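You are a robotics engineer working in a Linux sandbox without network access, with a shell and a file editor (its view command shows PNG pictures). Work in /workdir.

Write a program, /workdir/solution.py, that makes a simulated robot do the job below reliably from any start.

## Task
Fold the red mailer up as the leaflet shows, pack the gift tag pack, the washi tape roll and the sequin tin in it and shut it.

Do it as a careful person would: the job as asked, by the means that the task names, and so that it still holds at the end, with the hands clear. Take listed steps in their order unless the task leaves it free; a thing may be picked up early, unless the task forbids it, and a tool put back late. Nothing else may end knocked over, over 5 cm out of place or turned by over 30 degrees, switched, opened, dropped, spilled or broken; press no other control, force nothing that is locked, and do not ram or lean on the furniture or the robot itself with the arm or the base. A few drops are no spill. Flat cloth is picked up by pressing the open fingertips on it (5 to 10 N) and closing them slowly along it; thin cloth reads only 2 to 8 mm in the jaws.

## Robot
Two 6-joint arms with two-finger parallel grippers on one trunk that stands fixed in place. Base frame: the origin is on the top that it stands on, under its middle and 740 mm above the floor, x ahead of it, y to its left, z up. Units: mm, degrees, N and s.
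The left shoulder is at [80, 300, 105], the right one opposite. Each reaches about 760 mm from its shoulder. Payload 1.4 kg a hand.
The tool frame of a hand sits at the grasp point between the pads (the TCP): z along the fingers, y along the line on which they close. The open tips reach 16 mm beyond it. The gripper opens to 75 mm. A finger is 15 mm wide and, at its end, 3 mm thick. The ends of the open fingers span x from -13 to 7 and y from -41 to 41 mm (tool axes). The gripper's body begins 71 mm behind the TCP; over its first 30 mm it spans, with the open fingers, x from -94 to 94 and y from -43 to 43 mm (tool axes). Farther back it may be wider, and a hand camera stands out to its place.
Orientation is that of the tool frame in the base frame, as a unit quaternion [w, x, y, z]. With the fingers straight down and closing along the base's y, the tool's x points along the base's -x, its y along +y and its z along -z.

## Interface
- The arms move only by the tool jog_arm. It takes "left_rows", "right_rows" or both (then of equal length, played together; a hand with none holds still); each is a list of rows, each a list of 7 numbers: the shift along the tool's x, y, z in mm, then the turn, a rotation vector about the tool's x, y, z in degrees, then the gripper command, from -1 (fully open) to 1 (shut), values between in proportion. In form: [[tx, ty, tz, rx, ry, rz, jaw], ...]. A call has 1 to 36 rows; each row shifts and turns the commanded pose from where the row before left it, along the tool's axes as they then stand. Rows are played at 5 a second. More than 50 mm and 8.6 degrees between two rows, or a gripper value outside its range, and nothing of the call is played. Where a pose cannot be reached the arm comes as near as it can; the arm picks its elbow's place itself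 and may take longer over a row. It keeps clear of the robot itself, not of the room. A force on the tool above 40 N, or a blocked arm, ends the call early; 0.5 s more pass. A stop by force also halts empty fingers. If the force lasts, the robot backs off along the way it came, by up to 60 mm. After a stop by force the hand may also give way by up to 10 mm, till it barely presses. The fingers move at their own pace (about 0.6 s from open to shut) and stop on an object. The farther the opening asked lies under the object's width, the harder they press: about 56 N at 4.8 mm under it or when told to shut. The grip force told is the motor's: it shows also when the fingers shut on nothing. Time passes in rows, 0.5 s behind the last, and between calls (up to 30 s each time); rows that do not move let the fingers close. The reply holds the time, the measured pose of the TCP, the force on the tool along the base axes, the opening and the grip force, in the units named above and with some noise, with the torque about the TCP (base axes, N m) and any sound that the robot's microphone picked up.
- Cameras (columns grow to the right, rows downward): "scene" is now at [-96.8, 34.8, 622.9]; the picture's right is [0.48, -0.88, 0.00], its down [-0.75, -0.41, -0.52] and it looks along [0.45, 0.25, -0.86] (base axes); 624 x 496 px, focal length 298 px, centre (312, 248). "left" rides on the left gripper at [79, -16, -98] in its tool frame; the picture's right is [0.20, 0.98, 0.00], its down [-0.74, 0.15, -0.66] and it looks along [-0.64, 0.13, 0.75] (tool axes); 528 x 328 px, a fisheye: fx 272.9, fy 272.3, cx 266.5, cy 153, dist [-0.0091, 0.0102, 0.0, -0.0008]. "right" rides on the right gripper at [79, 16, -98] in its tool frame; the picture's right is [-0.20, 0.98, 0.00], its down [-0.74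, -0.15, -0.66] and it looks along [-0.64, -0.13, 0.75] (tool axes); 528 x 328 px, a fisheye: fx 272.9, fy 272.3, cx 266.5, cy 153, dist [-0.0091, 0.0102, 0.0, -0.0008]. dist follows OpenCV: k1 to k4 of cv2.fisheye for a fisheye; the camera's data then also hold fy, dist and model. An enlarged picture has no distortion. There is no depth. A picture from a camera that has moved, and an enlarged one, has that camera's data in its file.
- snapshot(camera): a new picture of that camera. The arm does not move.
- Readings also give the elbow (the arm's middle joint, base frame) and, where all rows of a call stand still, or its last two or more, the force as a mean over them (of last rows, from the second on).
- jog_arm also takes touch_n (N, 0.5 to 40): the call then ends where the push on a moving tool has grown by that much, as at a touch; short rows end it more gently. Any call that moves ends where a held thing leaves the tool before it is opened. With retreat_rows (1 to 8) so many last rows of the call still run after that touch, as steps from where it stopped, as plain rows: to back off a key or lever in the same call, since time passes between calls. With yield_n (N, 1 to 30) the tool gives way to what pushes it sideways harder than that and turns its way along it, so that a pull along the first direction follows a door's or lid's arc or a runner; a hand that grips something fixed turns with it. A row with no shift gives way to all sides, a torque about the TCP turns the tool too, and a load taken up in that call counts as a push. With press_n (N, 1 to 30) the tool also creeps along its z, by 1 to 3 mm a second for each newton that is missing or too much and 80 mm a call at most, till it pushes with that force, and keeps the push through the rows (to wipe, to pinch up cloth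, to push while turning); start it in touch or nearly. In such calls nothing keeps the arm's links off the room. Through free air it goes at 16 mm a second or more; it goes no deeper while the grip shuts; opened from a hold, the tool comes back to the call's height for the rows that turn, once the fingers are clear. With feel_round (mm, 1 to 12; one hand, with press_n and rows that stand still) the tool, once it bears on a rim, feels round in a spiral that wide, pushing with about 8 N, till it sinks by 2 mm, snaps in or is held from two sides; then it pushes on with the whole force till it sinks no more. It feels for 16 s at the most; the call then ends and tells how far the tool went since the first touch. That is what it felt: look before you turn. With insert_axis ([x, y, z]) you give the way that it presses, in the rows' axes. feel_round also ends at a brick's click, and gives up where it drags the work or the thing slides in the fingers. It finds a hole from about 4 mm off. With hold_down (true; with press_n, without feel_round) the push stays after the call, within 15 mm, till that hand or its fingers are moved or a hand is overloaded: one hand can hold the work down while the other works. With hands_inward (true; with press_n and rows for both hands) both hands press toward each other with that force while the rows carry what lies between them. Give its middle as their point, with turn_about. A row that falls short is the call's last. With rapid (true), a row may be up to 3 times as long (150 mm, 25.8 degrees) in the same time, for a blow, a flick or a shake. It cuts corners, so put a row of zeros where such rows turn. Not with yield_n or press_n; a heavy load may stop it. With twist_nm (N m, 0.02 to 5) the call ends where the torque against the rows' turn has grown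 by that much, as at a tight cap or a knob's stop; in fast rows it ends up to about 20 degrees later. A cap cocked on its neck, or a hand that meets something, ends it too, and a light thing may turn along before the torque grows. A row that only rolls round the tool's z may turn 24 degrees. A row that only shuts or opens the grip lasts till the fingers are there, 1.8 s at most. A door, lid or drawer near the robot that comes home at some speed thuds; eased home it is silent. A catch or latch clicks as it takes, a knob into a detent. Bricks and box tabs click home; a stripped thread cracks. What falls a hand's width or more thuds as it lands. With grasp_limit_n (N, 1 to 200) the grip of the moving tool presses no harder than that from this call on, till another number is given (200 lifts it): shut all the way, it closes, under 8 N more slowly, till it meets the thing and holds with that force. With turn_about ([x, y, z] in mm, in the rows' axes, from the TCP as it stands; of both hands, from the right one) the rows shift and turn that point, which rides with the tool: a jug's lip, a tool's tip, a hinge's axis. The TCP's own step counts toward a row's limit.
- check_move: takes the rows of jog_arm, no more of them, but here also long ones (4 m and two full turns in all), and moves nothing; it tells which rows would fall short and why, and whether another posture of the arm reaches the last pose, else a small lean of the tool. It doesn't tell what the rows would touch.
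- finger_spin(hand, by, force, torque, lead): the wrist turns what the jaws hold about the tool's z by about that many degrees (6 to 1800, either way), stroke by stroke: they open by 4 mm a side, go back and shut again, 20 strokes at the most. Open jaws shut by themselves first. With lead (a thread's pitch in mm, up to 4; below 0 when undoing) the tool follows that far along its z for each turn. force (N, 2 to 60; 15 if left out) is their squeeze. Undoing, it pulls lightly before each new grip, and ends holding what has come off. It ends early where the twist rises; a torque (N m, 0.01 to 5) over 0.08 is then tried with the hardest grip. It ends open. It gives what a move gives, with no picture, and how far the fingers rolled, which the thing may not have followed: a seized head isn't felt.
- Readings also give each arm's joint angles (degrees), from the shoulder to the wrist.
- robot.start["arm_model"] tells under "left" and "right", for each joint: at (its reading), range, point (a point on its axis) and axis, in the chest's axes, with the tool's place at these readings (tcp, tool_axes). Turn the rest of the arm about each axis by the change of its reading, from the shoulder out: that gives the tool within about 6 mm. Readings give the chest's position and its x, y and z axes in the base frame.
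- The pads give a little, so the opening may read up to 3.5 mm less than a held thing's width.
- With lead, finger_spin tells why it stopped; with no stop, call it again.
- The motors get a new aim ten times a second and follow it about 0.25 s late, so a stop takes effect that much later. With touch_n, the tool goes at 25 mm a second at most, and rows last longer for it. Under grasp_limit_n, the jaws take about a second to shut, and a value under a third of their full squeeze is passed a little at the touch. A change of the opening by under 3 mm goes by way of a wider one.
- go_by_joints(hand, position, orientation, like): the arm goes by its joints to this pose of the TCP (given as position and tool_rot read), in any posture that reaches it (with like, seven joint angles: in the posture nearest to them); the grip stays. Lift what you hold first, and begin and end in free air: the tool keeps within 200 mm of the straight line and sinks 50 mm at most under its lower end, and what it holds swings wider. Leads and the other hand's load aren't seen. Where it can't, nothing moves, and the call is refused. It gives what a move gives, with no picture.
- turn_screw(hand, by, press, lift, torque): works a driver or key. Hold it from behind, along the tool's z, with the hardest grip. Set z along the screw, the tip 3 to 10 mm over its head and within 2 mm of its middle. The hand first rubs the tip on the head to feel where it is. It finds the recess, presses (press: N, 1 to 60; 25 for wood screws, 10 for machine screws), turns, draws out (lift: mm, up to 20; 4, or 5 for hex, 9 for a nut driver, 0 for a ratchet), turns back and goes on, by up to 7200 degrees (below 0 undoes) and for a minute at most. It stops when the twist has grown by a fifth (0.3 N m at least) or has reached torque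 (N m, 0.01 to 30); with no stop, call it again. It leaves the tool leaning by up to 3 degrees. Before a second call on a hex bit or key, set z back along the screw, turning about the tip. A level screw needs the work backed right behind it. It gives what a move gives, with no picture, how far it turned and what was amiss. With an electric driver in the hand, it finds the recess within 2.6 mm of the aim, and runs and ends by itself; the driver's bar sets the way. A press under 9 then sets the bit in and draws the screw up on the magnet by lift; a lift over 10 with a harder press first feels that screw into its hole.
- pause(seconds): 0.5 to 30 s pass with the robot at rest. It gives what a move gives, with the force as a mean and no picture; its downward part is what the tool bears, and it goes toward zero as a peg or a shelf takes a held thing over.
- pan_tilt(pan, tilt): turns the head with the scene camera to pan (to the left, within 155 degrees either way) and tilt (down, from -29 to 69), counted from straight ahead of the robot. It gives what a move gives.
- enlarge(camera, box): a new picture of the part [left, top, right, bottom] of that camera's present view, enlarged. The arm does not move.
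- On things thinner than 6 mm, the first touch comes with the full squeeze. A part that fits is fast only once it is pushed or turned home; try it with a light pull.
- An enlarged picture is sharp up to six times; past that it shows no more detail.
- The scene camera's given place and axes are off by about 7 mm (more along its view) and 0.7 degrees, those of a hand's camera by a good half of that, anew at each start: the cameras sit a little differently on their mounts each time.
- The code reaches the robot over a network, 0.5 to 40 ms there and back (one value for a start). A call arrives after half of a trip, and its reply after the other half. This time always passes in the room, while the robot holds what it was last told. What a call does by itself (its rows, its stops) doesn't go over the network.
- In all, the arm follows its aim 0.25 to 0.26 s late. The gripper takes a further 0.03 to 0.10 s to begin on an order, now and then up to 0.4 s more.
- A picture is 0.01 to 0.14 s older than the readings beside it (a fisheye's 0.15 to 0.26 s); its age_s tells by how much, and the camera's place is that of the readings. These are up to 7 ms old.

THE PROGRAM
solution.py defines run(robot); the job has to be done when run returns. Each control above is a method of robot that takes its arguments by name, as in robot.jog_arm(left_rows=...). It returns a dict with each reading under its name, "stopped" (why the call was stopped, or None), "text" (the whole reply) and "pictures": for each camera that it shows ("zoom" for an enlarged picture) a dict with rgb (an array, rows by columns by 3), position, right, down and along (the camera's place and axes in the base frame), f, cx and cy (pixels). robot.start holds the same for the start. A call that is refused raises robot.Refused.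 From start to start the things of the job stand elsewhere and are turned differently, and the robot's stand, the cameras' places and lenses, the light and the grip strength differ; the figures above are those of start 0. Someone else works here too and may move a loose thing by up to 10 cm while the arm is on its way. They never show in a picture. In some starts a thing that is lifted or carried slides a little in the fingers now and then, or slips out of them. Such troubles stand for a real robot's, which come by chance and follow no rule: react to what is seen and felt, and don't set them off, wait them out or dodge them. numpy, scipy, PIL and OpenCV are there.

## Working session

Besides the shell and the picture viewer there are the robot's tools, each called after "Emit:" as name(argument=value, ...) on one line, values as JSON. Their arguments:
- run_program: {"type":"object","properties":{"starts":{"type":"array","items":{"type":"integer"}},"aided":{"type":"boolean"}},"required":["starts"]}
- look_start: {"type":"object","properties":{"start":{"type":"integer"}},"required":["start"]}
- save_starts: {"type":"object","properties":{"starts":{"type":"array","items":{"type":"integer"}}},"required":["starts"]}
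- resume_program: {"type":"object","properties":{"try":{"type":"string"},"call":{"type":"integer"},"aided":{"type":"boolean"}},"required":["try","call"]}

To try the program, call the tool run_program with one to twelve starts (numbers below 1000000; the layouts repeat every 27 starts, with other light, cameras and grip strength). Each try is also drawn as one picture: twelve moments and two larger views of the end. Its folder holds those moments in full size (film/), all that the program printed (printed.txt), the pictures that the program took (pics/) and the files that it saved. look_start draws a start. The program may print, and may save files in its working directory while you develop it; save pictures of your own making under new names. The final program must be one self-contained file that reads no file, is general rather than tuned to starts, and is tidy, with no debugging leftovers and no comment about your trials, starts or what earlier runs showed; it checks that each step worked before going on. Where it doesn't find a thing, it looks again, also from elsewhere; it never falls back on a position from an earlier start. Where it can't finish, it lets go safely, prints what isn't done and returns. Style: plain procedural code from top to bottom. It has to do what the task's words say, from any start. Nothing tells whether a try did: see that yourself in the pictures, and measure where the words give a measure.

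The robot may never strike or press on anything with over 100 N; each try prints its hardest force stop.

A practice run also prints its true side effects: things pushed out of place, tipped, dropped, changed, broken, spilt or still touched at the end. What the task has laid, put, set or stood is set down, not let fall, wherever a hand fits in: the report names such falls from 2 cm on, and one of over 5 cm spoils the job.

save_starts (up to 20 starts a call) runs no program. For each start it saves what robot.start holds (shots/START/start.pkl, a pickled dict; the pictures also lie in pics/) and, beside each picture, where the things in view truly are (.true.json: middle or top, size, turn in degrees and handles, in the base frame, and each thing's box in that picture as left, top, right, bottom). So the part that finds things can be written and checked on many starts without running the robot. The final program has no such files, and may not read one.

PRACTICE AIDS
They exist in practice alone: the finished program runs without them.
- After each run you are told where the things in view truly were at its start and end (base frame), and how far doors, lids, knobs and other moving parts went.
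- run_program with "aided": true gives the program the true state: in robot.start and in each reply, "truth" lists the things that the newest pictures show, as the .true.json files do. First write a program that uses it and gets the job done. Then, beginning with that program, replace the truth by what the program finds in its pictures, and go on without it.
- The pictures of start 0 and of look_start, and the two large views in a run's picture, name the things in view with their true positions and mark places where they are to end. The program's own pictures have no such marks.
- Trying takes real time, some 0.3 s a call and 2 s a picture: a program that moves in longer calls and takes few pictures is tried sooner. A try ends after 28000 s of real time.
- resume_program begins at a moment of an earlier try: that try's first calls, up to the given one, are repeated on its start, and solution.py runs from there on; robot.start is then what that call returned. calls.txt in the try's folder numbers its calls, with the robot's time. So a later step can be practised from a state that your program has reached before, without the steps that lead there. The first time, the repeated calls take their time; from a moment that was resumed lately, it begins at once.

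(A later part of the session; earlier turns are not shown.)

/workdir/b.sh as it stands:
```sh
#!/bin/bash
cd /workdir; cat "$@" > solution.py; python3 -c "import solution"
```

```bash
cd /workdir; ls; ls my; wc -l my/*.py solution.py; cat r.sh
```

```text
b.sh
my
my_bak1
my_bak2
pics
r.sh
runs
shots
solution.py
start0
an.py
blank.png
c1.py
cal.py
cal2.py
cal3.py
cal4.py
cal5.py
cm.py
dbg.py
dry.py
e10.py
e11.py
e12.py
e13.py
e14.py
e15.py
e16.py
e17.py
e18.py
e19.py
e20.py
e21.py
e22.py
e23.py
e24.py
e25.py
e26.py
e27.py
e7.py
e8.py
e9.py
fl.py
g.png
geo.py
it1.py
it2.py
it3.py
kin.py
leaf.png
lg.py
lib.py
lk.py
m0.png
m1.png
m2.png
main1.py
main2.py
mo.py
mont.py
o.png
old
ops.py
packsearch.py
rect.py
state.py
stiff.py
sub.py
t.py
tk.py
tk1.py
top.py
tv.py
undef.py
v1
v1.py
views.py
vis.py
     9 my/an.py
    26 my/c1.py
    69 my/cal.py
    48 my/cal2.py
     9 my/cal3.py
    53 my/cal4.py
    35 my/cal5.py
    34 my/cm.py
    73 my/dbg.py
    71 my/dry.py
    12 my/e10.py
     8 my/e11.py
    15 my/e12.py
    10 my/e13.py
     5 my/e14.py
     6 my/e15.py
     6 my/e16.py
     4 my/e17.py
     4 my/e18.py
    15 my/e19.py
    28 my/e20.py
    26 my/e21.py
    13 my/e22.py
     8 my/e23.py
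    16 my/e24.py
    10 my/e25.py
    12 my/e26.py
    22 my/e27.py
    16 my/e7.py
    21 my/e8.py
    15 my/e9.py
    15 my/fl.py
    95 my/geo.py
    14 my/it1.py
    22 my/it2.py
    12 my/it3.py
    24 my/kin.py
     8 my/lg.py
   339 my/lib.py
    13 my/lk.py
   133 my/main1.py
   364 my/main2.py
    16 my/mo.py
    20 my/mont.py
   641 my/ops.py
    22 my/packsearch.py
    23 my/rect.py
    12 my/state.py
    13 my/stiff.py
     9 my/sub.py
    41 my/t.py
     9 my/tk.py
    38 my/tk1.py
    15 my/top.py
    14 my/tv.py
     7 my/undef.py
    20 my/v1.py
    51 my/views.py
   342 my/vis.py
  1761 solution.py
  4792 total
#!/bin/bash
# r.sh "stages" [run call [nodry]]: build the pipeline with these stages, optionally from a saved state, and dry-run it
cd /workdir; if [ -n "$2" ]; then python3 my/state.py $2 $3 > /tmp/state.py; else echo > /tmp/state.py; fi
if [ "$1" = all ]; then echo > /tmp/stages.py; else echo "STAGES = '$1'" > /tmp/stages.py; fi
./b.sh my/lib.py my/vis.py my/dbg.py /tmp/state.py my/ops.py my/main2.py /tmp/stages.py; [ -n "$2" ] && [ -z "$4" ] && python3 my/dry.py; python3 my/undef.py
```

```bash
cd /workdir; cat my/lib.py
```

```text
import re
from contextlib import suppress

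import cv2
import numpy as np
from scipy.ndimage import map_coordinates
from scipy.optimize import least_squares
from scipy.spatial.transform import Rotation as Rot
UP = np.array([0., 0., 1.])
BASE = {'left': np.array([60., 300., 0.]), 'right': np.array([60., -300., 0.])}
SIDE = {'left': 1, 'right': -1}
OTHER = {'left': 'right', 'right': 'left'}
LIMITS = np.array([[-148, 148], [-88, 118], [2, 175], [-88, 88], [-88, 88], [-118, 118]], float)
STIFF = np.array([80., 80, 60, 10, 12, 10]) * 1000
SAG = np.array([0, 0.45 / 400, 0.4 / 400, 0.35 / 100, 0.8 / 100, 0])
USUAL_ERROR = np.array([0, 0, 0, 0, 0, 0, 0, 0, 0, 0, -0.7, -0.6, 0, 0, 0, 0, 0, 0])
ERROR_SPREAD = np.array([1, 1, 1, 2, 2, 2.5, 4, 4, 2, 0.3, 0.3, 0.4, 4, 4, 4, 0.4, 0.4, 0.4])
TIP = np.array([-1., 0, 15.])
S = {}


class Setback(Exception):
    pass


class Unfinished(Exception):
    pass


def unit(v):
    v = np.asarray(v, float)
    return v / np.sqrt(v @ v)


def rotation(degrees):
    return cv2.Rodrigues(np.radians(np.asarray(degrees, float)))[0]


def turn(axis, deg):
    return rotation(unit(axis) * deg)


def cross(a, b):
    return np.array([a[1] * b[2] - a[2] * b[1], a[2] * b[0] - a[0] * b[2], a[0] * b[1] - a[1] * b[0]])


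def frame(z, x):
    z = unit(z)
    x = unit(np.asarray(x, float) - z * np.dot(x, z))
    return np.column_stack([x, cross(z, x), z])


def ik(hand, P, R):
    W = P - 166.3 * R[:, 2] - 44 * R[:, 0] - BASE[hand]
    az = np.arctan2(W[1], W[0])
    r = np.array([np.cos(az), np.sin(az), 0])
    n = cross(UP, r)
    side = np.arcsin(np.clip(R[:, 2] @ n, -1, 1))
    pitch = np.arctan2(R[:, 2] @ r, R[2, 2]) % (2 * np.pi)
    u, v = W @ r - 20 - 74 * np.sin(pitch), W[2] - 105 - 74 * np.cos(pitch)
    c = (u * u + v * v - 264 ** 2 - 252.2 ** 2) / (2 * 264 * 252.2)
    e = np.arccos(np.clip(c, -1, 1))
    sh = np.arctan2(u, v) - np.arctan2(252.2 * np.sin(e), 264 + 252.2 * np.cos(e))
    el = e + np.radians(13.76)
    x0 = r * np.cos(pitch) - UP * np.sin(pitch)
    roll = np.arctan2(cross(x0, R[:, 0]) @ R[:, 2], x0 @ R[:, 0])
    q = np.degrees([az, sh, el, pitch - sh - el, side, roll])
    slack = min((q - LIMITS[:, 0]).min(), (LIMITS[:, 1] - q).min(), np.degrees(e) - 12 if c < 1 else -12 - 100 * (c - 1))
    return q, slack


def chain(hand, q):
    az, sh, el, wr, side, roll = np.radians(q)
    r = np.array([np.cos(az), np.sin(az), 0])
    n = cross(UP, r)
    along = lambda a: r * np.sin(a) + UP * np.cos(a)
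    pitch = sh + el + wr
    shoulder = BASE[hand] + 20 * r + 105 * UP
    elbow = shoulder + 264 * along(sh)
    wrist = elbow + 252.2 * along(sh + el - np.radians(13.76))
    W = wrist + 74 * along(pitch)
    z = along(pitch) * np.cos(side) + n * np.sin(side)
    R = frame(z, turn(z, np.degrees(roll)) @ along(pitch + np.pi / 2))
    return W + 166.3 * z + 44 * R[:, 0], R, [BASE[hand], shoulder, elbow, wrist, W, W], [UP, n, n, n, -along(pitch + np.pi / 2), z]


def fk(hand, q):
    return chain(hand, q)[:2]


def torques(hand, q, point, F):
    P, R, joints, axes = chain(hand, q)
    return np.array([axis @ cross(P + R @ point - joint, F) for joint, axis in zip(joints, axes)])


def sagged(hand, q):
    return q + SAG * torques(hand, q, np.array([-35, 0, -110]), -UP)


def corrected(hand, q, error):
    P, R = fk(hand, q + error[:6])
    Q = rotation([error[9], error[10], 0])
    return BASE[hand] + error[6:9] + (1 + error[11] / 100) * Q @ (P - BASE[hand]), Q @ R


def true_pose(hand, P, R):
    return corrected(hand, sagged(hand, ik(hand, P, R)[0]), S['error'][hand])


def motor_pose(hand, P, R):
    p, Q = P, R
    for _ in range(3):
        got, turned = true_pose(hand, p, Q) if ik(hand, p, Q)[1] > -12 else (P, R)
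        p, Q = p + P - got, R @ turned.T @ Q
    return p, Q


def note(r):
    S['last'] = r
    S['clicks'] = S.get('clicks', 0) + str(r.get('heard')).count('click')
    return r


def wait(seconds):
    note(S['robot'].pause(seconds=seconds))


def reading(hand):
    r = S['last']
    w, x, y, z = r[hand + '_tool_rot']
    return np.array(r[hand + '_position'], float), Rot.from_quat([x, y, z, w]).as_matrix()


def measured(hand):
    return true_pose(hand, *reading(hand))


def force(hand):
    return np.array(S['last'][hand + '_ft_force'])


def sync(hand):
    S['cmd'][hand] = measured(hand)


def begin(robot):
    S.update(robot=robot, last=robot.start, cmd={}, jaw={}, error=dict(scene=np.zeros(6), left=USUAL_ERROR, right=USUAL_ERROR))
    for h in BASE:
        sync(h)
        S['jaw'][h] = 1 - 2 * min(robot.start[h + '_width'], 75) / 75
        if S['jaw'][h] > 0.9: S['jaw'][h] = 1
        if S['jaw'][h] < -0.97: S['jaw'][h] = -1


def blend(R0, R1, t):
    return R0 @ Rot.from_rotvec(t * Rot.from_matrix(R0.T @ R1).as_rotvec()).as_matrix()


def between(a, b, t):
    return a[0] + t * (b[0] - a[0]), blend(a[1], b[1], t)


def dense(start, poses, step, ang=7.0):
    out = []
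    for a, b in zip([start, *poses], poses):
        turned = np.degrees(Rot.from_matrix(a[1].T @ b[1]).magnitude())
        n = int(max(1, np.ceil(max(np.linalg.norm(b[0] - a[0]) / step, turned / ang) - 1e-6)))
        out += [between(a, b, k / n) for k in range(1, n + 1)]
    return out


def play(paths, jaws=None, **opts):
    S['jaw'].update(jaws or {})
    for h, path in paths.items():
        sl = [ik(h, *p)[1] for p in path]
        if min(sl) < 0: say('UNREACH', h, int(np.argmin(sl)), len(sl), ik(h, *path[int(np.argmin(sl))]))
    count = min(36, max(map(len, paths.values())))
    rows = {h + '_rows': [] for h in paths}
    for h, path in paths.items():
        P0, R0 = motor_pose(h, *S['cmd'][h])
        for k in range(count):
            S['cmd'][h] = path[min(k, len(path) - 1)]
            P, R = motor_pose(h, *S['cmd'][h])
            rows[h + '_rows'].append([*map(float, R0.T @ (P - P0)), *map(float, Rot.from_matrix(R0.T @ R).as_rotvec(degrees=True)), float(S['jaw'][h])])
            P0, R0 = P, R
    r = note(S['robot'].jog_arm(**rows, **opts))
    if r['stopped']:
        paths = {h: paths.get(h, [S['cmd'][h]]) for h in BASE}
        for h in BASE:
            sync(h)
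        row = re.search(r'row (\d+).*left the tool', r['stopped'])
        if not row:
            raise Setback(r['stopped'])
        return play({h: dense(S['cmd'][h], path[int(row[1]) - 1:] or path[-1:], 30) for h, path in paths.items()}, **opts)
    rest = {h: path[count:] for h, path in paths.items() if path[count:]}
    return play(rest, **opts) if rest else r


def move(hand, poses, step=30, jaw=None, **opts):
    return play({hand: dense(S['cmd'][hand], poses, step)}, None if jaw is None else {hand: jaw}, **opts)


def shift(hand, d, step=30, **opts):
    P, R = S['cmd'][hand]
    return move(hand, [(P + np.asarray(d, float), R)], step, **opts)


def grip(hand, jaw, rows=3, **opts):
    return play({hand: [S['cmd'][hand]] * rows}, {hand: jaw}, **opts)


def joint_path(hand, P, R):
    q0, q1 = ik(hand, *S['cmd'][hand])[0], ik(hand, P, R)[0]
    n = int(max(2, np.abs(q1 - q0).max() / 5))
    lowest = min(P[2], S['cmd'][hand][0][2])
    stations = [fk(hand, q0 + (q1 - q0) * k / n) for k in range(1, n)]
    return dense(S['cmd'][hand], [(np.r_[p[:2], max(p[2], lowest)], Q) for p, Q in stations] + [(P, R)], 44, 8.0)


def swing(hand, P, R, jaw=None):
    return play({hand: joint_path(hand, np.asarray(P, float), R)}, None if jaw is None else {hand: jaw})


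def settle(hand, tol=1.0, tries=3):
    goal = S['cmd'][hand]
    for _ in range(tries):
        sync(hand)
        if np.linalg.norm(S['cmd'][hand][0] - goal[0]) < tol:
            break
        move(hand, [goal, goal])
    S['cmd'][hand] = goal


def settle_both():
    goal = dict(S['cmd'])
    for hand in BASE:
        sync(hand)
    both(goal.get, goal.get)


def pose_at(hand, p, R, F=None, tip=TIP):
    P = np.asarray(p, float) - R @ tip
    if F is None:
        return P, R
    q = ik(hand, P, R)[0]
    return fk(hand, q + np.degrees(torques(hand, q, tip, F) / STIFF))


def leaning(hand, p, tilt, roll=0):
    r = unit((np.asarray(p) - BASE[hand]) * [1, 1, 0])
    z = -UP * np.cos(np.radians(tilt)) + r * np.sin(np.radians(tilt))
    return frame(z, turn(z, roll) @ -r)


def both(*stations, step=30, jaw=None, **opts):
    paths, at = {h: [] for h in BASE}, dict(S['cmd'])
    for station in stations:
        goal = {h: station(h) for h in BASE}
        n = max(len(dense(at[h], [goal[h]], step)) for h in BASE)
        for h in BASE:
            paths[h] += [between(at[h], goal[h], k / n) for k in range(1, n + 1)]
        at = goal
    return play(paths, None if jaw is None else dict.fromkeys(BASE, jaw), **opts)


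def panel_table():
    span = lambda x, y0, y1: [(-x, y0), (x, y0), (x, y1), (-x, y1)]
    table = {'floor': (None, 0, (0, 0), span(98.3, -61.5, 61.5)),
             'front': ('floor', 61.5, (0, -1), span(95, -125.5, -61.5)),
             'back': ('floor', 61.5, (0, 1), span(95, 61.5, 126.5)),
             'lid': ('back', 126.5, (0, 1), span(87, 126.5, 245.7)),
             'tuck': ('lid', 245.7, (0, 1), [(-81, 245.7), (81, 245.7), (81, 286), (76, 298), (64, 304), (-64, 304), (-76, 298), (-81, 286)])}
    for s in (1, -1):
        side = lambda points, t=1: [(s * x, t * y) for x, y in points]
        ear = [(95, 64), (150.5, 64), (150.5, 108), (125, 122), (95, 124)]
        table.update({('front ear', s): ('front', 95, (s, 0), side(ear, -1)),
                      ('back ear', s): ('back', 95, (s, 0), side(ear)),
                      ('wing', s): ('lid', 87, (s, 0), side([(87, 127), (105, 133), (125, 152), (141, 177), (141, 219), (87, 239)])),
                      ('outer', s): ('floor', 98.3, (s, 0), side([(98.3, -61.5), (163.3, -61.5), (163.3, 61.5), (98.3, 61.5)])),
                      ('top', s): (('outer', s), 163.3, (s, 0), side([(163.3, -58), (170.1, -58), (170.1, 58), (163.3, 58)])),
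                      ('inner', s): (('top', s), 170.1, (s, 0), side([(170.1, -58), (231, -55.5), (231, 55.5), (170.1, 58)]))})
    return {k: (parent, at, np.array([*d, 0.]), np.array([(x, y, 1.5) for x, y in outline])) for k, (parent, at, d, outline) in table.items()}


PANELS = panel_table()


def twist(point, axis):
    K = np.zeros((4, 4))
    K[:3, :3] = np.cross(np.eye(3), axis)
    K[:3, 3] = cross(point, axis)
    return K


HINGES = {name: twist(d * at + 1.5 * UP, cross(d, UP) if parent else UP) for name, (parent, at, d, _) in PANELS.items()}


def fold(box):
    placed = {}
    for name, (parent, *_) in PANELS.items():
        K, angle = HINGES[name], np.radians(box.get(name, 0) if parent else box['yaw'])
        M = np.eye(4) + np.multiply.outer(np.sin(angle), K) + np.multiply.outer(1 - np.cos(angle), K @ K)
        if not parent:
            M[..., 0, 3], M[..., 1, 3] = box['x'], box['y']
        placed[name] = placed[parent] @ M if parent else M
    return {name: (M[..., :3, :3], M[..., :3, 3]) for name, M in placed.items()}


def on(box, name, x, y, z=1.5):
    R, t = fold(box)[name]
    return t + R @ np.array([x, y, z], float)


def tool(hand, p, z, y):
    z = unit(z)
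    return max((frame(z, cross(s * np.asarray(y, float), z)) for s in (1, -1)), key=lambda R: ik(hand, *pose_at(hand, p, R))[1])


def lean(d, deg):
    return -UP * np.cos(np.radians(deg)) + unit(d) * np.sin(np.radians(deg))


def tip_of(hand, tip=TIP):
    P, R = measured(hand)
    return P + R @ tip


def press(hand, p, R, newtons, aside=0):
    move(hand, [pose_at(hand, p + 12 * UP, R)], step=20)
    settle(hand, tries=1)
    move(hand, [pose_at(hand, p, R), pose_at(hand, p, R, -4 * UP)], step=8)
    p = tip_of(hand)
    move(hand, [pose_at(hand, p, R, -newtons * UP), pose_at(hand, p, R, aside - newtons * UP)], step=12)
    S['held', hand] = p, R


def unpress(hand, rise=40):
    p, R = tip_of(hand), S.pop(('held', hand))[1]
    move(hand, [pose_at(hand, p, R), pose_at(hand, p + rise * UP, R)], step=15)
```

```bash
cd /workdir; cat my/main2.py
```

```text
BENCH = dict(x=275, y=0, yaw=270)
ITEMS = {'gift tag pack': (20, -4, 30), 'washi tape roll': (-12, 26, 42), 'sequin tin': (-35, -22, 18)}
DIPS = 5, 7, 3
TABLE = (-120, -750), (600, 750)


def attempts(what, count=3):
    yield from range(count)
    raise Unfinished(what)


def tried(step, *args):
    try:
        step(*args)
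        return True
    except Setback as setback:
        print('setback:', setback); say('SETBACK', step.__name__, setback)
        clear_hands()
        return False


def go_home(*hands):
    play({h: joint_path(h, *home(h)) for h in hands or BASE})


def clear_hands():
    for hand in sorted(BASE, key=lambda h: ('held', h) in S):
        if np.linalg.norm(S['cmd'][hand][0] - home(hand)[0]) > 5:
            for step in (unload, set_down, part_fingers, back_off, leave):
                with suppress(Setback):
                    step(hand)


def look(*outcomes):
    before = S['box']
    priors = [{**before, **outcome} for outcome in (*outcomes, {})]
    spread = dict(x=8, y=8, yaw=3, **{wall: 3 for wall in ('front', 'back') if before.get(wall, 0) > 10})
    if any(('held', hand) in S for hand in BASE):
        spread.pop('front', None)
    spread.update({k: np.clip(abs(v - before.get(k, 0)) / 3, 6, 15) for outcome in outcomes for k, v in outcome.items()})
    for wide in (0, 1):
        view = close_up(np.vstack([rim_points(prior) for prior in priors]), 25 + 25 * wide)
        box = best_fit(view, priors, spread)
        if misfit(view, box) < 700:
            break
        spin = (priors[0]['yaw'] - before['yaw'] + 180) % 360 - 180
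        on_the_way = lambda t: dict(yaw=before['yaw'] + t * spin, **{k: before[k] + t * (priors[0][k] - before[k]) for k in 'xy'})
        priors = [box] + [{**prior, **on_the_way(t)} for prior in (priors[0], before) for t in (0, 0.33, 0.67, 1)]
        spread = {**{k: 2 * v for k, v in spread.items()}, 'x': 35, 'y': 35, 'yaw': 15}
    S['box'] = {**box, 'yaw': (box['yaw'] + 30) % 360 - 30}
    looked(view, S['box'], misfit(view, box), wide)
    return S['box']


def angle(panel):
    return S['box'].get(panel, 0)


def find_blank():
    for pan, tilt in [(15, 62), (-25, 62), (50, 60), (0, 45)]:
        score, box = locate_blank(head(pan, tilt))
        if score > 0.45:
            S['box'], quality = fit_edges(close_up(rim_points(box), 12), box, dict(x=30, y=30, yaw=15), (16, 10, 6, 3))
            say('blank', show(S['box']), '%.2f %.2f' % (score, quality), 'true', ts())
            return S['box']
    raise Unfinished('find the mailer')


def centre_blank():
    for _ in range(5):
        box = find_blank()
        goal = np.array([np.clip(box['x'] + 10, 215, 255), 10])
        if np.linalg.norm(goal - [box['x'], box['y']]) < 40:
            return
        tried(slide, box, goal)
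        go_home()
    find_blank()


def calibrate():
    for _ in attempts('match the cameras to the arms', 2):
        scene = close_up(rim_points(S['box']), 12)
        pictures = {hand: [] for hand in BASE}
        for hand, m in SIDE.items():
            for x, y, z, azimuth, tilt, roll in VIEWPOINTS:
                swing(hand, *pose_at(hand, [x, m * y, z], pointing(np.array([1., 0, 0]), m * azimuth, tilt, m * roll)), jaw=-1)
                wait(0.5)
                pictures[hand].append(snap(hand))
            go_home(hand)
        solved = solve_errors(S['box'], scene, pictures)
        if solved:
            break
        find_blank()
    S['box'], S['error'] = solved
    for hand in BASE:
        sync(hand)
    set_gauge(S['box']); say(S['error'])
    head(15, 62)


def raise_front(hand):
    for attempt in attempts('raise the front wall', 7):
        if angle('front') > 17:
            return
        tried(flip, hand, S['box'], 'front', 30 * SIDE[hand], 52, DIPS[attempt % 3])
        go_home()
        look({'front': 35})


def lies_at(goal, mm=25, degrees=12):
    box = S['box']
    return np.hypot(box['x'] - goal['x'], box['y'] - goal['y']) < mm and abs((box['yaw'] - goal['yaw'] + 180) % 360 - 180) < degrees


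def turn_blank(hand, goal):
    for _ in attempts('turn the blank', 4):
        if lies_at(goal, 35, 15):
            return
        raise_front(OTHER[hand])
        if tried(carry, hand, S['box'], goal):
            leave(hand)
        look({**goal, 'front': 42})


def raise_back(hand):
    holder = OTHER[hand]
    for attempt in attempts('raise the back wall', 7):
        if angle('back') > 68:
            return
        if angle('back') < 15:
            tried(flip, hand, S['box'], 'tuck', 25 * SIDE[hand], 40, DIPS[attempt % 3])
            go_home()
            if look({'tuck': 15})['tuck'] < 3:
                continue
        tried(bend_back, hand, holder)
        S['box'].update(lid=0, tuck=0)
        look({'back': 82}, {'back': 35})


def bend_back(hand, holder):
    pin_floor(S['box'], holder)
    box = look()
    if angle('back') < 15:
        lift_lid(box, hand)
        box = look({'back': 30, 'lid': 4, 'tuck': 0})
    else:
        swing(hand, *pose_at(hand, over_crease(box, hand, 290, 25), facing_crease(box, hand, 60)), jaw=1)
    if angle('back') > 15:
        crease_back(box, hand)
    go_home(hand)
    unpress(holder, 15)
    back_off(holder, 80)
    go_home(holder)


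def steady_front(hand):
    if ('held', hand) in S:
        return
    for _ in attempts('take hold of the front wall'):
        if tried(hold_wall, S['box'], hand, BENCH):
            S['box']['front'] = 83
            look(BENCH)
            if pinching(hand) and lies_at(BENCH):
                return
            let_go(hand)
        look({**BENCH, 'front': 45})


def turn_in_ear(hand, wall):
    ear = wall + ' ear', -SIDE[hand]
    for _ in attempts(f'fold a {wall} ear in'):
        if angle(ear) > 70:
            S['box'][ear] = 90
            return
        steady_front(OTHER[hand])
        tried(fold_ear, S['box'], hand, wall)
        look({ear: 97} if wall == 'front' else {ear: 88, 'back': angle('back') - 8})


def build_side(hand):
    box = S['box']
    (roll_side if angle(('outer', -SIDE[hand])) < 15 else catch_side)(box, hand)
    comb_side(box, hand)
    lock_side(box, hand)
    go_home(hand)
    let_go(OTHER[hand])


def erect_side(hand):
    side = [(name, -SIDE[hand]) for name in ('outer', 'top', 'inner')]
    for attempt in attempts('lock a side wall', 4):
        steady_front(OTHER[hand])
        if angle('back') < 86:
            tried(square_back, S['box'], hand, 30 if attempt else 5)
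            look({'back': 86})
        steady_front(OTHER[hand])
        tried(build_side, hand)
        curled = dict(zip(side, (48, 42, 64)))
        look(dict(zip(side, (90, 90, 90)), front=85, back=88), {**curled, 'front': 55}, curled)
        if angle(side[0]) > 75:
            S['box'].update(zip(side, (90, 90, 90)))
            return


def spot_items(view):
    for name in ITEMS:
        score, *place = locate_item(view, name, *TABLE)
        say('spot', name, '%.2f' % score, *place, true_item(name))
        if score > 0.5:
            S['seen'][name] = place


def search(name):
    if name not in S['seen']:
        go_home()
        spot_items(snap('scene'))
    for hand, m in SIDE.items():
        for azimuth in (70, 35, 100, -10):
            if name not in S['seen']:
                p = BASE[hand] + turn(UP, m * azimuth) @ [230, 0, 170]
                swing(hand, *pose_at(hand, p, leaning(hand, p, 10)), jaw=-1)
                wait(0.5)
                spot_items(snap(hand))
        if name not in S['seen']:
            go_home(hand)
    return S['seen'].pop(name, None)


def in_box(p):
    return (abs((p - inside(S['box'], 0, 0, 0)) @ turn(UP, S['box']['yaw']))[:2] < [90, 60]).all()


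def fetch(hand, name, p, yaw):
    x, y, tilt = ITEMS[name]
    pick(hand, *hover(hand, name, p, yaw, min(tilt, 32)))
    box = look()
    place(box, hand, x, y, tilt)
    if yaw is not None:
        nudge(box, hand, y, tilt)
    withdraw(box, hand)


def pack(name):
    for _ in attempts(f'pack the {name}', 5):
        place = search(name)
        if place and in_box(place[0]):
            return
        if place and tried(fetch, S.setdefault('packer', 'left' if place[0][1] > 0 else 'right'), name, *place):
            look(); item_log(name)
            return


def fold_wings():
    wings = [('wing', m) for m in (1, -1)]
    for _ in attempts('fold the lid wings', 4):
        if min(map(angle, wings)) < 42:
            tried(bend_wings, S['box'])
            look(dict.fromkeys(wings, 58))
        if min(map(angle, wings)) > 42:
            tried(crease_wings, S['box'])
            go_home()
            look(dict.fromkeys(wings, 93))
        if min(map(angle, wings)) > 84:
            S['box'].update(dict.fromkeys(wings, 93))
            return


def bend_tuck():
    for goal in [dict(x=285, y=-15, yaw=270)]:
        hold_box(S['box'], 'right', goal)
        fold_tuck(look(goal), 'left')
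    go_home('left')
    goal = dict(x=268, y=-10, yaw=252)
    bring(look({'tuck': 52, 'back': 85}), 'right', goal)
    let_go('right')


def close_lid():
    back_stop(S['box'], 'right')
    shut(look(), 'left')
    go_home('left')
    back_off('right', 90)
    go_home()
    wait(3)


def survey():
    S['seen'] = {}
    spot_items(prepare(S['robot'].start['pictures']['scene'], 'scene'))
    go_home()
    centre_blank()
    calibrate()
    S['turner'] = 'right' if S['box']['yaw'] <= 90 else 'left'; mark('calibrated')


def front_up():
    hand = S['turner']
    raise_front(OTHER[hand])
    turn_blank(hand, dict(x=270, y=95 * SIDE[hand], yaw=90 + 90 * SIDE[hand])); mark('sideways')


def back_up():
    hand = S['turner']
    raise_back(OTHER[hand])
    turn_blank(hand, dict(x=285, y=55 * SIDE[hand], yaw=90 + 138 * SIDE[hand]))
    turn_blank(hand, dict(x=280, y=0, yaw=270)); mark('benched')


def ears():
    for hand in BASE:
        if ('held', hand) in S:
            go_home(OTHER[hand])
            let_go(hand)
            look({'front': 50})
        turn_in_ear(hand, 'front')
        turn_in_ear(hand, 'back')
    mark('ears')


def side1(): erect_side('right'); mark('side1')
def side2(): erect_side('left'); mark('erected')


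def packing():
    for name in ITEMS:
        pack(name)
    go_home(); mark('packed')


def wings():
    fold_wings()
    for _ in attempts('fold the tuck flap'):
        tried(bend_tuck)
        if look(dict(x=268, y=-10, yaw=252, tuck=52))['tuck'] > 35:
            break
    mark('folded')


def close():
    for _ in attempts('shut the lid', 2):
        tried(close_lid)
        if look(dict(lid=90, tuck=90, back=90), dict(lid=50, tuck=65))['lid'] > 78:
            break


ALL = STAGES = 'survey front_up back_up ears side1 side2 packing wings close'


def job():
    for stage in (STAGES if STATE else ALL).split(): globals()[stage]()


def run(robot):
    begin(robot)
    try:
        job()
        print('done')
    except (Setback, Unfinished) as e:
        print('NOT DONE', e); say('NOT DONE', e)
        clear_hands()
    finally:
        dump()
```

```bash
cd /workdir; sed -n 1,330p my/ops.py
```

```text
def jaw_for(gap):
    return 1 - gap / 37.5


def home(hand):
    p = np.array([290., SIDE[hand] * 300, 120])
    return pose_at(hand, p, leaning(hand, p, 15))


def axes(box):
    B = turn(UP, box['yaw'])
    return B[:, 0], B[:, 1]


def pinching(hand):
    return 1 < S['last'][hand + '_width'] < 6 or DRY


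def back_off(hand, by=70):
    P, R = S['cmd'][hand]
    move(hand, [(P - by * R[:, 2], R)])


def reach(hand, p, R, jaw, by=70, tip=TIP):
    swing(hand, *pose_at(hand, p - by * R[:, 2], R, tip=tip), jaw=jaw)


def pad_of(R, facing, gap):
    return TIP - np.sign(R[:, 1] @ facing) * np.array([0, gap / 2, 0])


def slide(box, goal):
    p = inside(box, 0, 0, 3)
    hand = 'left' if p[1] > -60 else 'right'
    d = np.r_[goal - p[:2], 0]
    d *= min(1.7, 190 / np.linalg.norm(d))
    R = max((leaning(hand, p + d / 2, tilt) for tilt in (0, 8, 15)), key=lambda R: min(3, *(ik(hand, *pose_at(hand, q, R))[1] for q in (p + 50 * UP, p + d + 40 * UP))))
    reach(hand, p + 20 * UP, R, 1, 30)
    p = land(hand, p, R)
    st(hand, 'touch')
    move(hand, [pose_at(hand, p + d * k, R, -4 * UP + 4 * unit(d)) for k in (0, 0.5, 1)], step=12)
    st(hand, 'slid')
    S['held', hand] = p, R
    unpress(hand, 50)


def land(hand, p, R, tip=TIP):
    p = p * [1, 1, 0]
    move(hand, [pose_at(hand, p + 14 * UP, R, None, tip)])
    settle(hand, tries=1)
    move(hand, [pose_at(hand, p - 6 * UP, R, None, tip)], step=5)
    return p + tip_of(hand, tip)[2] * UP


def flip(hand, box, flap, x, deg, dip):
    _, hinge, d, outline = PANELS[flap]
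    edge = on({**box, flap: 0}, flap, x, d[1] * (outline @ d).max(), 0) * [1, 1, 0]
    inward = -turn(UP, box['yaw']) @ d
    tipped = lambda a, R: turn(cross(UP, inward), a) @ R
    anchor_at = edge + 74 * inward + 3 * UP

    def slack(R):
        return min(ik(hand, *pose_at(hand, anchor_at + h * UP, tipped(a, R), None, pad_of(R, -inward, 74)))[1] for a, h in [(-7, 30), (-7, 0), (deg / 2, 40), (deg, 0)])

    choices = [(turn(inward, aside) @ frame(-UP, s * cross(UP, inward)), abs(aside)) for aside in (0, 6, -6, 12, -12, 18, -18) for s in (1, -1)]
    R = max(choices, key=lambda c: min(slack(c[0]), 4) - c[1] / 100 + slack(c[0]) / 1000)[0]
    say('flip slack', slack(R), R[:, 2])
    pusher, anchor = pad_of(R, inward, 74), pad_of(R, -inward, 74)
    swing(hand, *pose_at(hand, edge - 9 * inward + 35 * UP, tipped(-7, R), None, pusher), jaw=jaw_for(74))
    p = land(hand, edge - 9 * inward, tipped(-7, R), pusher)
    move(hand, [pose_at(hand, p + k * inward, tipped(-7, R), -3 * UP + 1.5 * inward, pusher) for k in (0, 18)], step=5)
    st(hand, 'abut', pusher); expect(0, 'abut')
    p = tip_of(hand, pusher) + 74 * inward + 3 * UP
    at = lambda a, n: pose_at(hand, p, tipped(a, R), 2 * inward - n * UP, anchor)
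    move(hand, [at(-dip, 6), at(-dip, 16)], step=6)
    st(hand, 'anchored', anchor); st(hand, '', pusher)
    r = grip(hand, 1, 6, grasp_limit_n=12)
    gap = r[hand + '_width']
    p, anchor = p - (74 - gap) / 2 * inward, pad_of(R, -inward, gap)
    st(hand, 'squeezed', anchor); say(r[hand + '_finger_force'])
    try:
        for group in np.array_split(np.linspace(-2, deg, 24), 4):
            if not 50 < S['last'][hand + '_width'] and not DRY: break
            move(hand, [at(a, 20) for a in group])
            st(hand, 'flip', anchor); expect(0, 'flip', **{flap: group[-1] + 4})
        else:
            wait(2)
            move(hand, [at(0.45 * deg, 20)], step=10)
    except Setback:
        pass
    R = S['cmd'][hand][1]
    move(hand, [pose_at(hand, tip_of(hand, anchor) + 2 * UP, R, None, anchor)] * 3, jaw=-1, grasp_limit_n=200)
    anchor = pad_of(R, -inward, 75)
    move(hand, [pose_at(hand, p + 14 * UP, R, None, anchor), pose_at(hand, p + 45 * UP, R, None, anchor)], step=12)
    st(hand, 'flipped', anchor); expect(0, 'flipped', **{flap: deg / 2})


def pinch_front(hand, box, x, R):
    angle = np.radians(box['front'])
    edge_y, edge_z = -61.5 - 64 * np.cos(angle), 1.5 + 64 * np.sin(angle)
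    depth = min(26, edge_z - 7)
    p = inside(box, x, max(edge_y + 27, -88), edge_z - depth)
    reach(hand, p, R, -1, depth + 25)
    move(hand, [pose_at(hand, p + 12 * UP, R)])
    settle(hand, tries=1)
    move(hand, [pose_at(hand, p, R)], step=10)
    st(hand, 'astride'); expect(0, 'astride')
    grip(hand, 1, 5, grasp_limit_n=16)
    st(hand, 'closing')
    move(hand, [pose_at(hand, inside(box, x, -68, 66 - depth), R)], step=5)
    grip(hand, 1, 3, grasp_limit_n=200)
    st(hand, 'gripped'); expect(0, 'gripped', front=88)


def carry(hand, box, goal):
    ex, ey = axes(box)
    C0, C1 = inside(box, 0, 0, 0), inside(goal, 0, -10, 0)
    spin = (goal['yaw'] - box['yaw'] + 180) % 360 - 180

    def route(P, R):
        turns = [(t, turn(UP, t * spin)) for t in np.linspace(0, 1, 11)]
        return [(C0 + t * (C1 - C0) + Q @ (P - C0), Q @ R) for t, Q in turns]

    p = inside(box, 0, -80, 50)
    choices = [(turn(ey, aside) @ frame(-UP, s * ex), abs(aside)) for aside in (0, 10, -10, 20, -20) for s in (1, -1)]
    slack = lambda R: min(ik(hand, *pose)[1] for pose in route(*pose_at(hand, p, R)))
    R = max(choices, key=lambda c: min(slack(c[0]), 6) - c[1] / 100 + slack(c[0]) / 1000)[0]
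    pinch_front(hand, box, 24 * np.sign(ex @ (BASE[hand] - C0)), R)
    p = tip_of(hand)
    p = p + (-64 - (p - C0) @ ey) * ey + 4 * UP
    move(hand, route(*pose_at(hand, p, R)), step=20)
    settle(hand, tries=1)
    shift(hand, -4 * UP)
    st(hand, 'carried'); expect(0, 'carried', **goal)
    P, R = S['cmd'][hand]
    move(hand, [(P - 18 * turn(UP, spin) @ ey, R)] * 3, jaw=-1)
    back_off(hand, 40)
    st(hand, 'left'); expect(0, 'left', front=44)


def hold_wall(box, hand, goal):
    ex, ey = axes(box)
    m = -SIDE[hand]
    y = -61.5 - 32 * np.cos(np.radians(box['front']))
    p = on(box, 'floor', 35 * m, y, 22)
    R = tool(hand, p, lean(-m * ex, 32), ey)
    reach(hand, p, R, -1, 70)
    move(hand, [pose_at(hand, p, R)], step=15)
    settle(hand, tries=1)
    st(hand, 'astride'); expect(0, 'astride')
    R = turn(ex, 7) @ R
    move(hand, [pose_at(hand, p + (-64 - y) * 0.6 * ey + 4 * UP, R)] * 2, jaw=0)
    grip(hand, 1, 3, grasp_limit_n=16)
    grip(hand, 1, 2, grasp_limit_n=200)
    z = tip_of(hand)[2]
    p, R = on(goal, 'floor', 35 * m, -64.5, z), turn(UP, goal['yaw'] - box['yaw']) @ R
    move(hand, [pose_at(hand, p + 6 * UP, R)], step=15)
    settle(hand, tries=1)
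    move(hand, [pose_at(hand, p, R), pose_at(hand, p, R, -14 * UP)], step=10)
    S['held', hand] = p, R
    st(hand, 'held'); expect(0, 'held', front=83, **goal)


def fold_ear(box, hand, wall):
    ex, ey = axes(box)
    m, d = -SIDE[hand], PANELS[wall][2][1]
    ear = (wall + ' ear', m)
    spot = lambda a, r, off=0: on({**box, ear: a}, ear, m * (95 + r), d * 88, -off)
    R = frame(lean(-m * ex, 56), -ey) if d > 0 else tool(hand, spot(0, 40), lean(-m * ex, 54), ey)
    swung = lambda a: turn(UP, -m * (d > 0) * np.clip((a - 30) / 2.2, 0, 42)) @ R
    start = box.get(ear, 0)
    reach(hand, spot(start, 46, 16), R, 1, 60)
    move(hand, [pose_at(hand, spot(start, 46, 16), R)])
    settle(hand, tries=1)
    st(hand, 'by'); expect(0, 'by')
    for group in [(20, 45), (70, 95), (120, 148)]:
        move(hand, [pose_at(hand, spot(a, 42), swung(a), 3 * unit(spot(a, 42, -1) - spot(a, 42))) for a in group], step=8)
        st(hand, 'ear'); expect(0, 'ear', **{wall[0] + 'e_' + 'pm'[m < 0]: group[-1]})
    wait(5); st(hand, '5s')
    move(hand, [pose_at(hand, spot(a, r), swung(a)) for a, r in [(130, 46), (95, 50), (60, 60)]], step=15)
    back_off(hand, 50)
    st(hand, 'free'); expect(0, 'free', **{wall[0] + 'e_' + 'pm'[m < 0]: 88})


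def square_back(box, hand, seconds):
    ex, ey = axes(box)
    m = -SIDE[hand]
    R = frame(lean(-m * ex, 60), -ey)
    at = lambda x, y, z, F=None: pose_at(hand, on(box, 'floor', m * x, y, z), R, F)
    swing(hand, *at(135, 105, 55), jaw=1)
    move(hand, [at(80, 105, 36)], step=15)
    st(hand, 'behind'); expect(0, 'behind')
    move(hand, [at(80, 68, 40, -2 * ey), at(80, 66, 40, -5 * ey)], step=8)
    wait(seconds); st(hand, 'square'); expect(0, 'square', back=90)
    move(hand, [at(80, 66, 40), at(85, 88, 40), at(150, 88, 50)], step=8)
    st(hand, 'free'); expect(0, 'free', back=85)


def sideways(box, hand, tilt, forward=0):
    ex, ey = axes(box)
    return turn(ex, forward) @ frame(lean(SIDE[hand] * ex, tilt), -ey)


def upright_front(box, hand):
    ex, ey = axes(box)
    p, R = S['held', hand]
    p, R = S['held', hand] = p + 3 * ey, turn(ex, -8) @ R
    move(hand, [pose_at(hand, p, R), pose_at(hand, p, R, -14 * UP)], step=8)
    st(hand, 'upright'); expect(0, 'upright', front=90)


def roll_side(box, hand):
    holder, m = OTHER[hand], -SIDE[hand]
    held, square = S['held', holder]
    pivot, Q = inside(box, -98 * m, 0, 0), turn(axes(box)[1], -9 * m)
    below = lambda x: pose_at(hand, inside(box, x * m, 0, 14), sideways(box, hand, 56))
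    reach(hand, inside(box, 250 * m, 0, 14), sideways(box, hand, 56), 1, 30)
    move(holder, [pose_at(holder, held, square), pose_at(holder, pivot + Q @ (held - pivot) + 3 * UP, Q @ square)], step=8)
    move(hand, [below(250)])
    settle(hand, tries=1)
    st(hand, 'tilted')
    move(hand, [below(208)], step=10)
    st(hand, 'under'); expect(0, 'under')
    upright_front(box, holder)

    def at(o, t, i, tilt, forward, newtons, tip=TIP):
        shape = {**box, ('outer', m): o, ('top', m): t, ('inner', m): i}
        return pose_at(hand, on(shape, ('inner', m), 208 * m, -5, 0), sideways(box, hand, tilt, forward), newtons * fold(shape)['inner', m][0][:, 2], tip)

    for shapes in [[(20, 3, 5, 56, 0, 1), (40, 5, 10, 52, 0, 1)], [(62, 8, 12, 45, 5, 2), (82, 12, 18, 35, 12, 2)], [(85, 25, 30, 20, 20, 3), (85, 40, 45, 5, 25, 4)]]:
        move(hand, [at(*s) for s in shapes], step=8)
        o, t, i = shapes[-1][:3]
        st(hand, 'roll'); expect(0, 'roll', **{k + '_' + 'pm'[m < 0]: v for k, v in dict(outer=o, top=t, inner=i).items()})
    for gap in (20, 40, 58):
        move(hand, [at(85, 40, 45, 0, 25, 4, pad_of(sideways(box, hand, 0, 25), m * axes(box)[0], gap))] * 2, jaw=jaw_for(gap))
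    st(hand, 'open'); expect(0, 'open')


def catch_side(box, hand):
    m = -SIDE[hand]
    out, start = m * axes(box)[0], box['outer', m]
    upright_front(box, OTHER[hand])

    def at(angle, off, newtons=0):
        R = sideways(box, hand, np.clip(98 - angle, 0, 58), np.clip(angle - 55, 0, 25))
        p = on({**box, ('outer', m): angle}, ('outer', m), 148 * m, -5, 0)
        return pose_at(hand, p + off * out, R, -newtons * out, pad_of(R, -out, 72))

    swing(hand, *at(start, 60), jaw=jaw_for(72))
    move(hand, [at(start, 20)], step=15)
    settle(hand, tries=1)
    st(hand, 'by'); expect(0, 'by')
    for angle in np.linspace(start, 88, 4)[1:]:
        move(hand, [at(angle, 0, 2)], step=8)
        st(hand, 'catch'); expect(0, 'catch', **{'outer_' + 'pm'[m < 0]: angle})


def comb_side(box, hand):
    m, R = -SIDE[hand], sideways(box, hand, 0, 25)
    for z, gap in [(55, 58), (40, 50), (30, 40), (24, 32)]:
        move(hand, [pose_at(hand, inside(box, 104 * m, -5, z), R, -3 * UP, pad_of(R, -m * axes(box)[0], gap))], step=5, jaw=jaw_for(gap))
        st(hand, 'comb'); expect(0, 'comb')


def lock_side(box, hand):
    at = lambda z: pose_at(hand, inside(box, -94 * SIDE[hand], -5, z), sideways(box, hand, 0, 25))
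    clicks = S['clicks']
    for newtons in (6, 3, 12):
        move(hand, [at(24)], step=6)
        for _ in range(7):
            squeezed = grip(hand, 1, 3, grasp_limit_n=200)[hand + '_width']; st(hand, 'squeeze')
            if squeezed <= 11.5:
                break
            grip(hand, 1, 3, grasp_limit_n=5)
        if squeezed < 6 and not DRY:
            break
        grip(hand, 1, 3, grasp_limit_n=newtons)
        move(hand, [at(0)], step=3); st(hand, 'drag')
        grip(hand, jaw_for(14)); st(hand, 'eased')
        if DRY or S['clicks'] > clicks:
            break
        move(hand, [at(36)], step=8)
    expect(0, 'pinch', **{k + '_' + 'pm'[SIDE[hand] > 0]: 90 for k in ('outer', 'top', 'inner')})
    grip(hand, jaw_for(36 if S['clicks'] > clicks else 70), grasp_limit_n=200)
    back_off(hand, 90)
    st(hand, 'done')


def unload(hand):
    R = S.pop(('held', hand), measured(hand))[1]
    move(hand, [pose_at(hand, tip_of(hand), R)], step=15)


def set_down(hand):
    if S.pop(('load', hand), False) and S['last'][hand + '_width'] > 12:
        shift(hand, -tip_of(hand)[2] * UP, step=5, touch_n=8)


def part_fingers(hand):
    grip(hand, jaw_for(np.clip(S['last'][hand + '_width'] + 12, 40, 75)), grasp_limit_n=200); expect(0, 'parted', **({'front': 50} if abs(S['box'].get(('inner', 1), 0)) < 45 and S['box'].get('front', 0) > 70 else {}))


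def let_go(hand):
    unload(hand)
    part_fingers(hand)
    leave(hand)


def leave(hand):
    p, R = tip_of(hand) * [1, 1, 0] + 105 * UP, S['cmd'][hand][1]
    move(hand, [pose_at(hand, p + [0, 40 * SIDE[hand], 0], R), pose_at(hand, p + [-20, 170 * SIDE[hand], 0], R)])
    swing(hand, *home(hand))


def pin_floor(box, hand):
    ey = axes(box)[1]
    p = inside(box, 10 * SIDE[hand], -15, 3)
    R = tool(hand, p, lean(ey, 43), ey)
    reach(hand, p + 12 * UP, R, 1, 80)
    press(hand, p, R, 18, 4 * ey)
    st(hand, 'hold'); expect(0, 'hold')


def over_crease(box, hand, r, angle):
    return on({**box, 'back': angle}, 'back', 15 * SIDE[hand], 61.5 + r, 0)


def facing_crease(box, hand, tilt):
```

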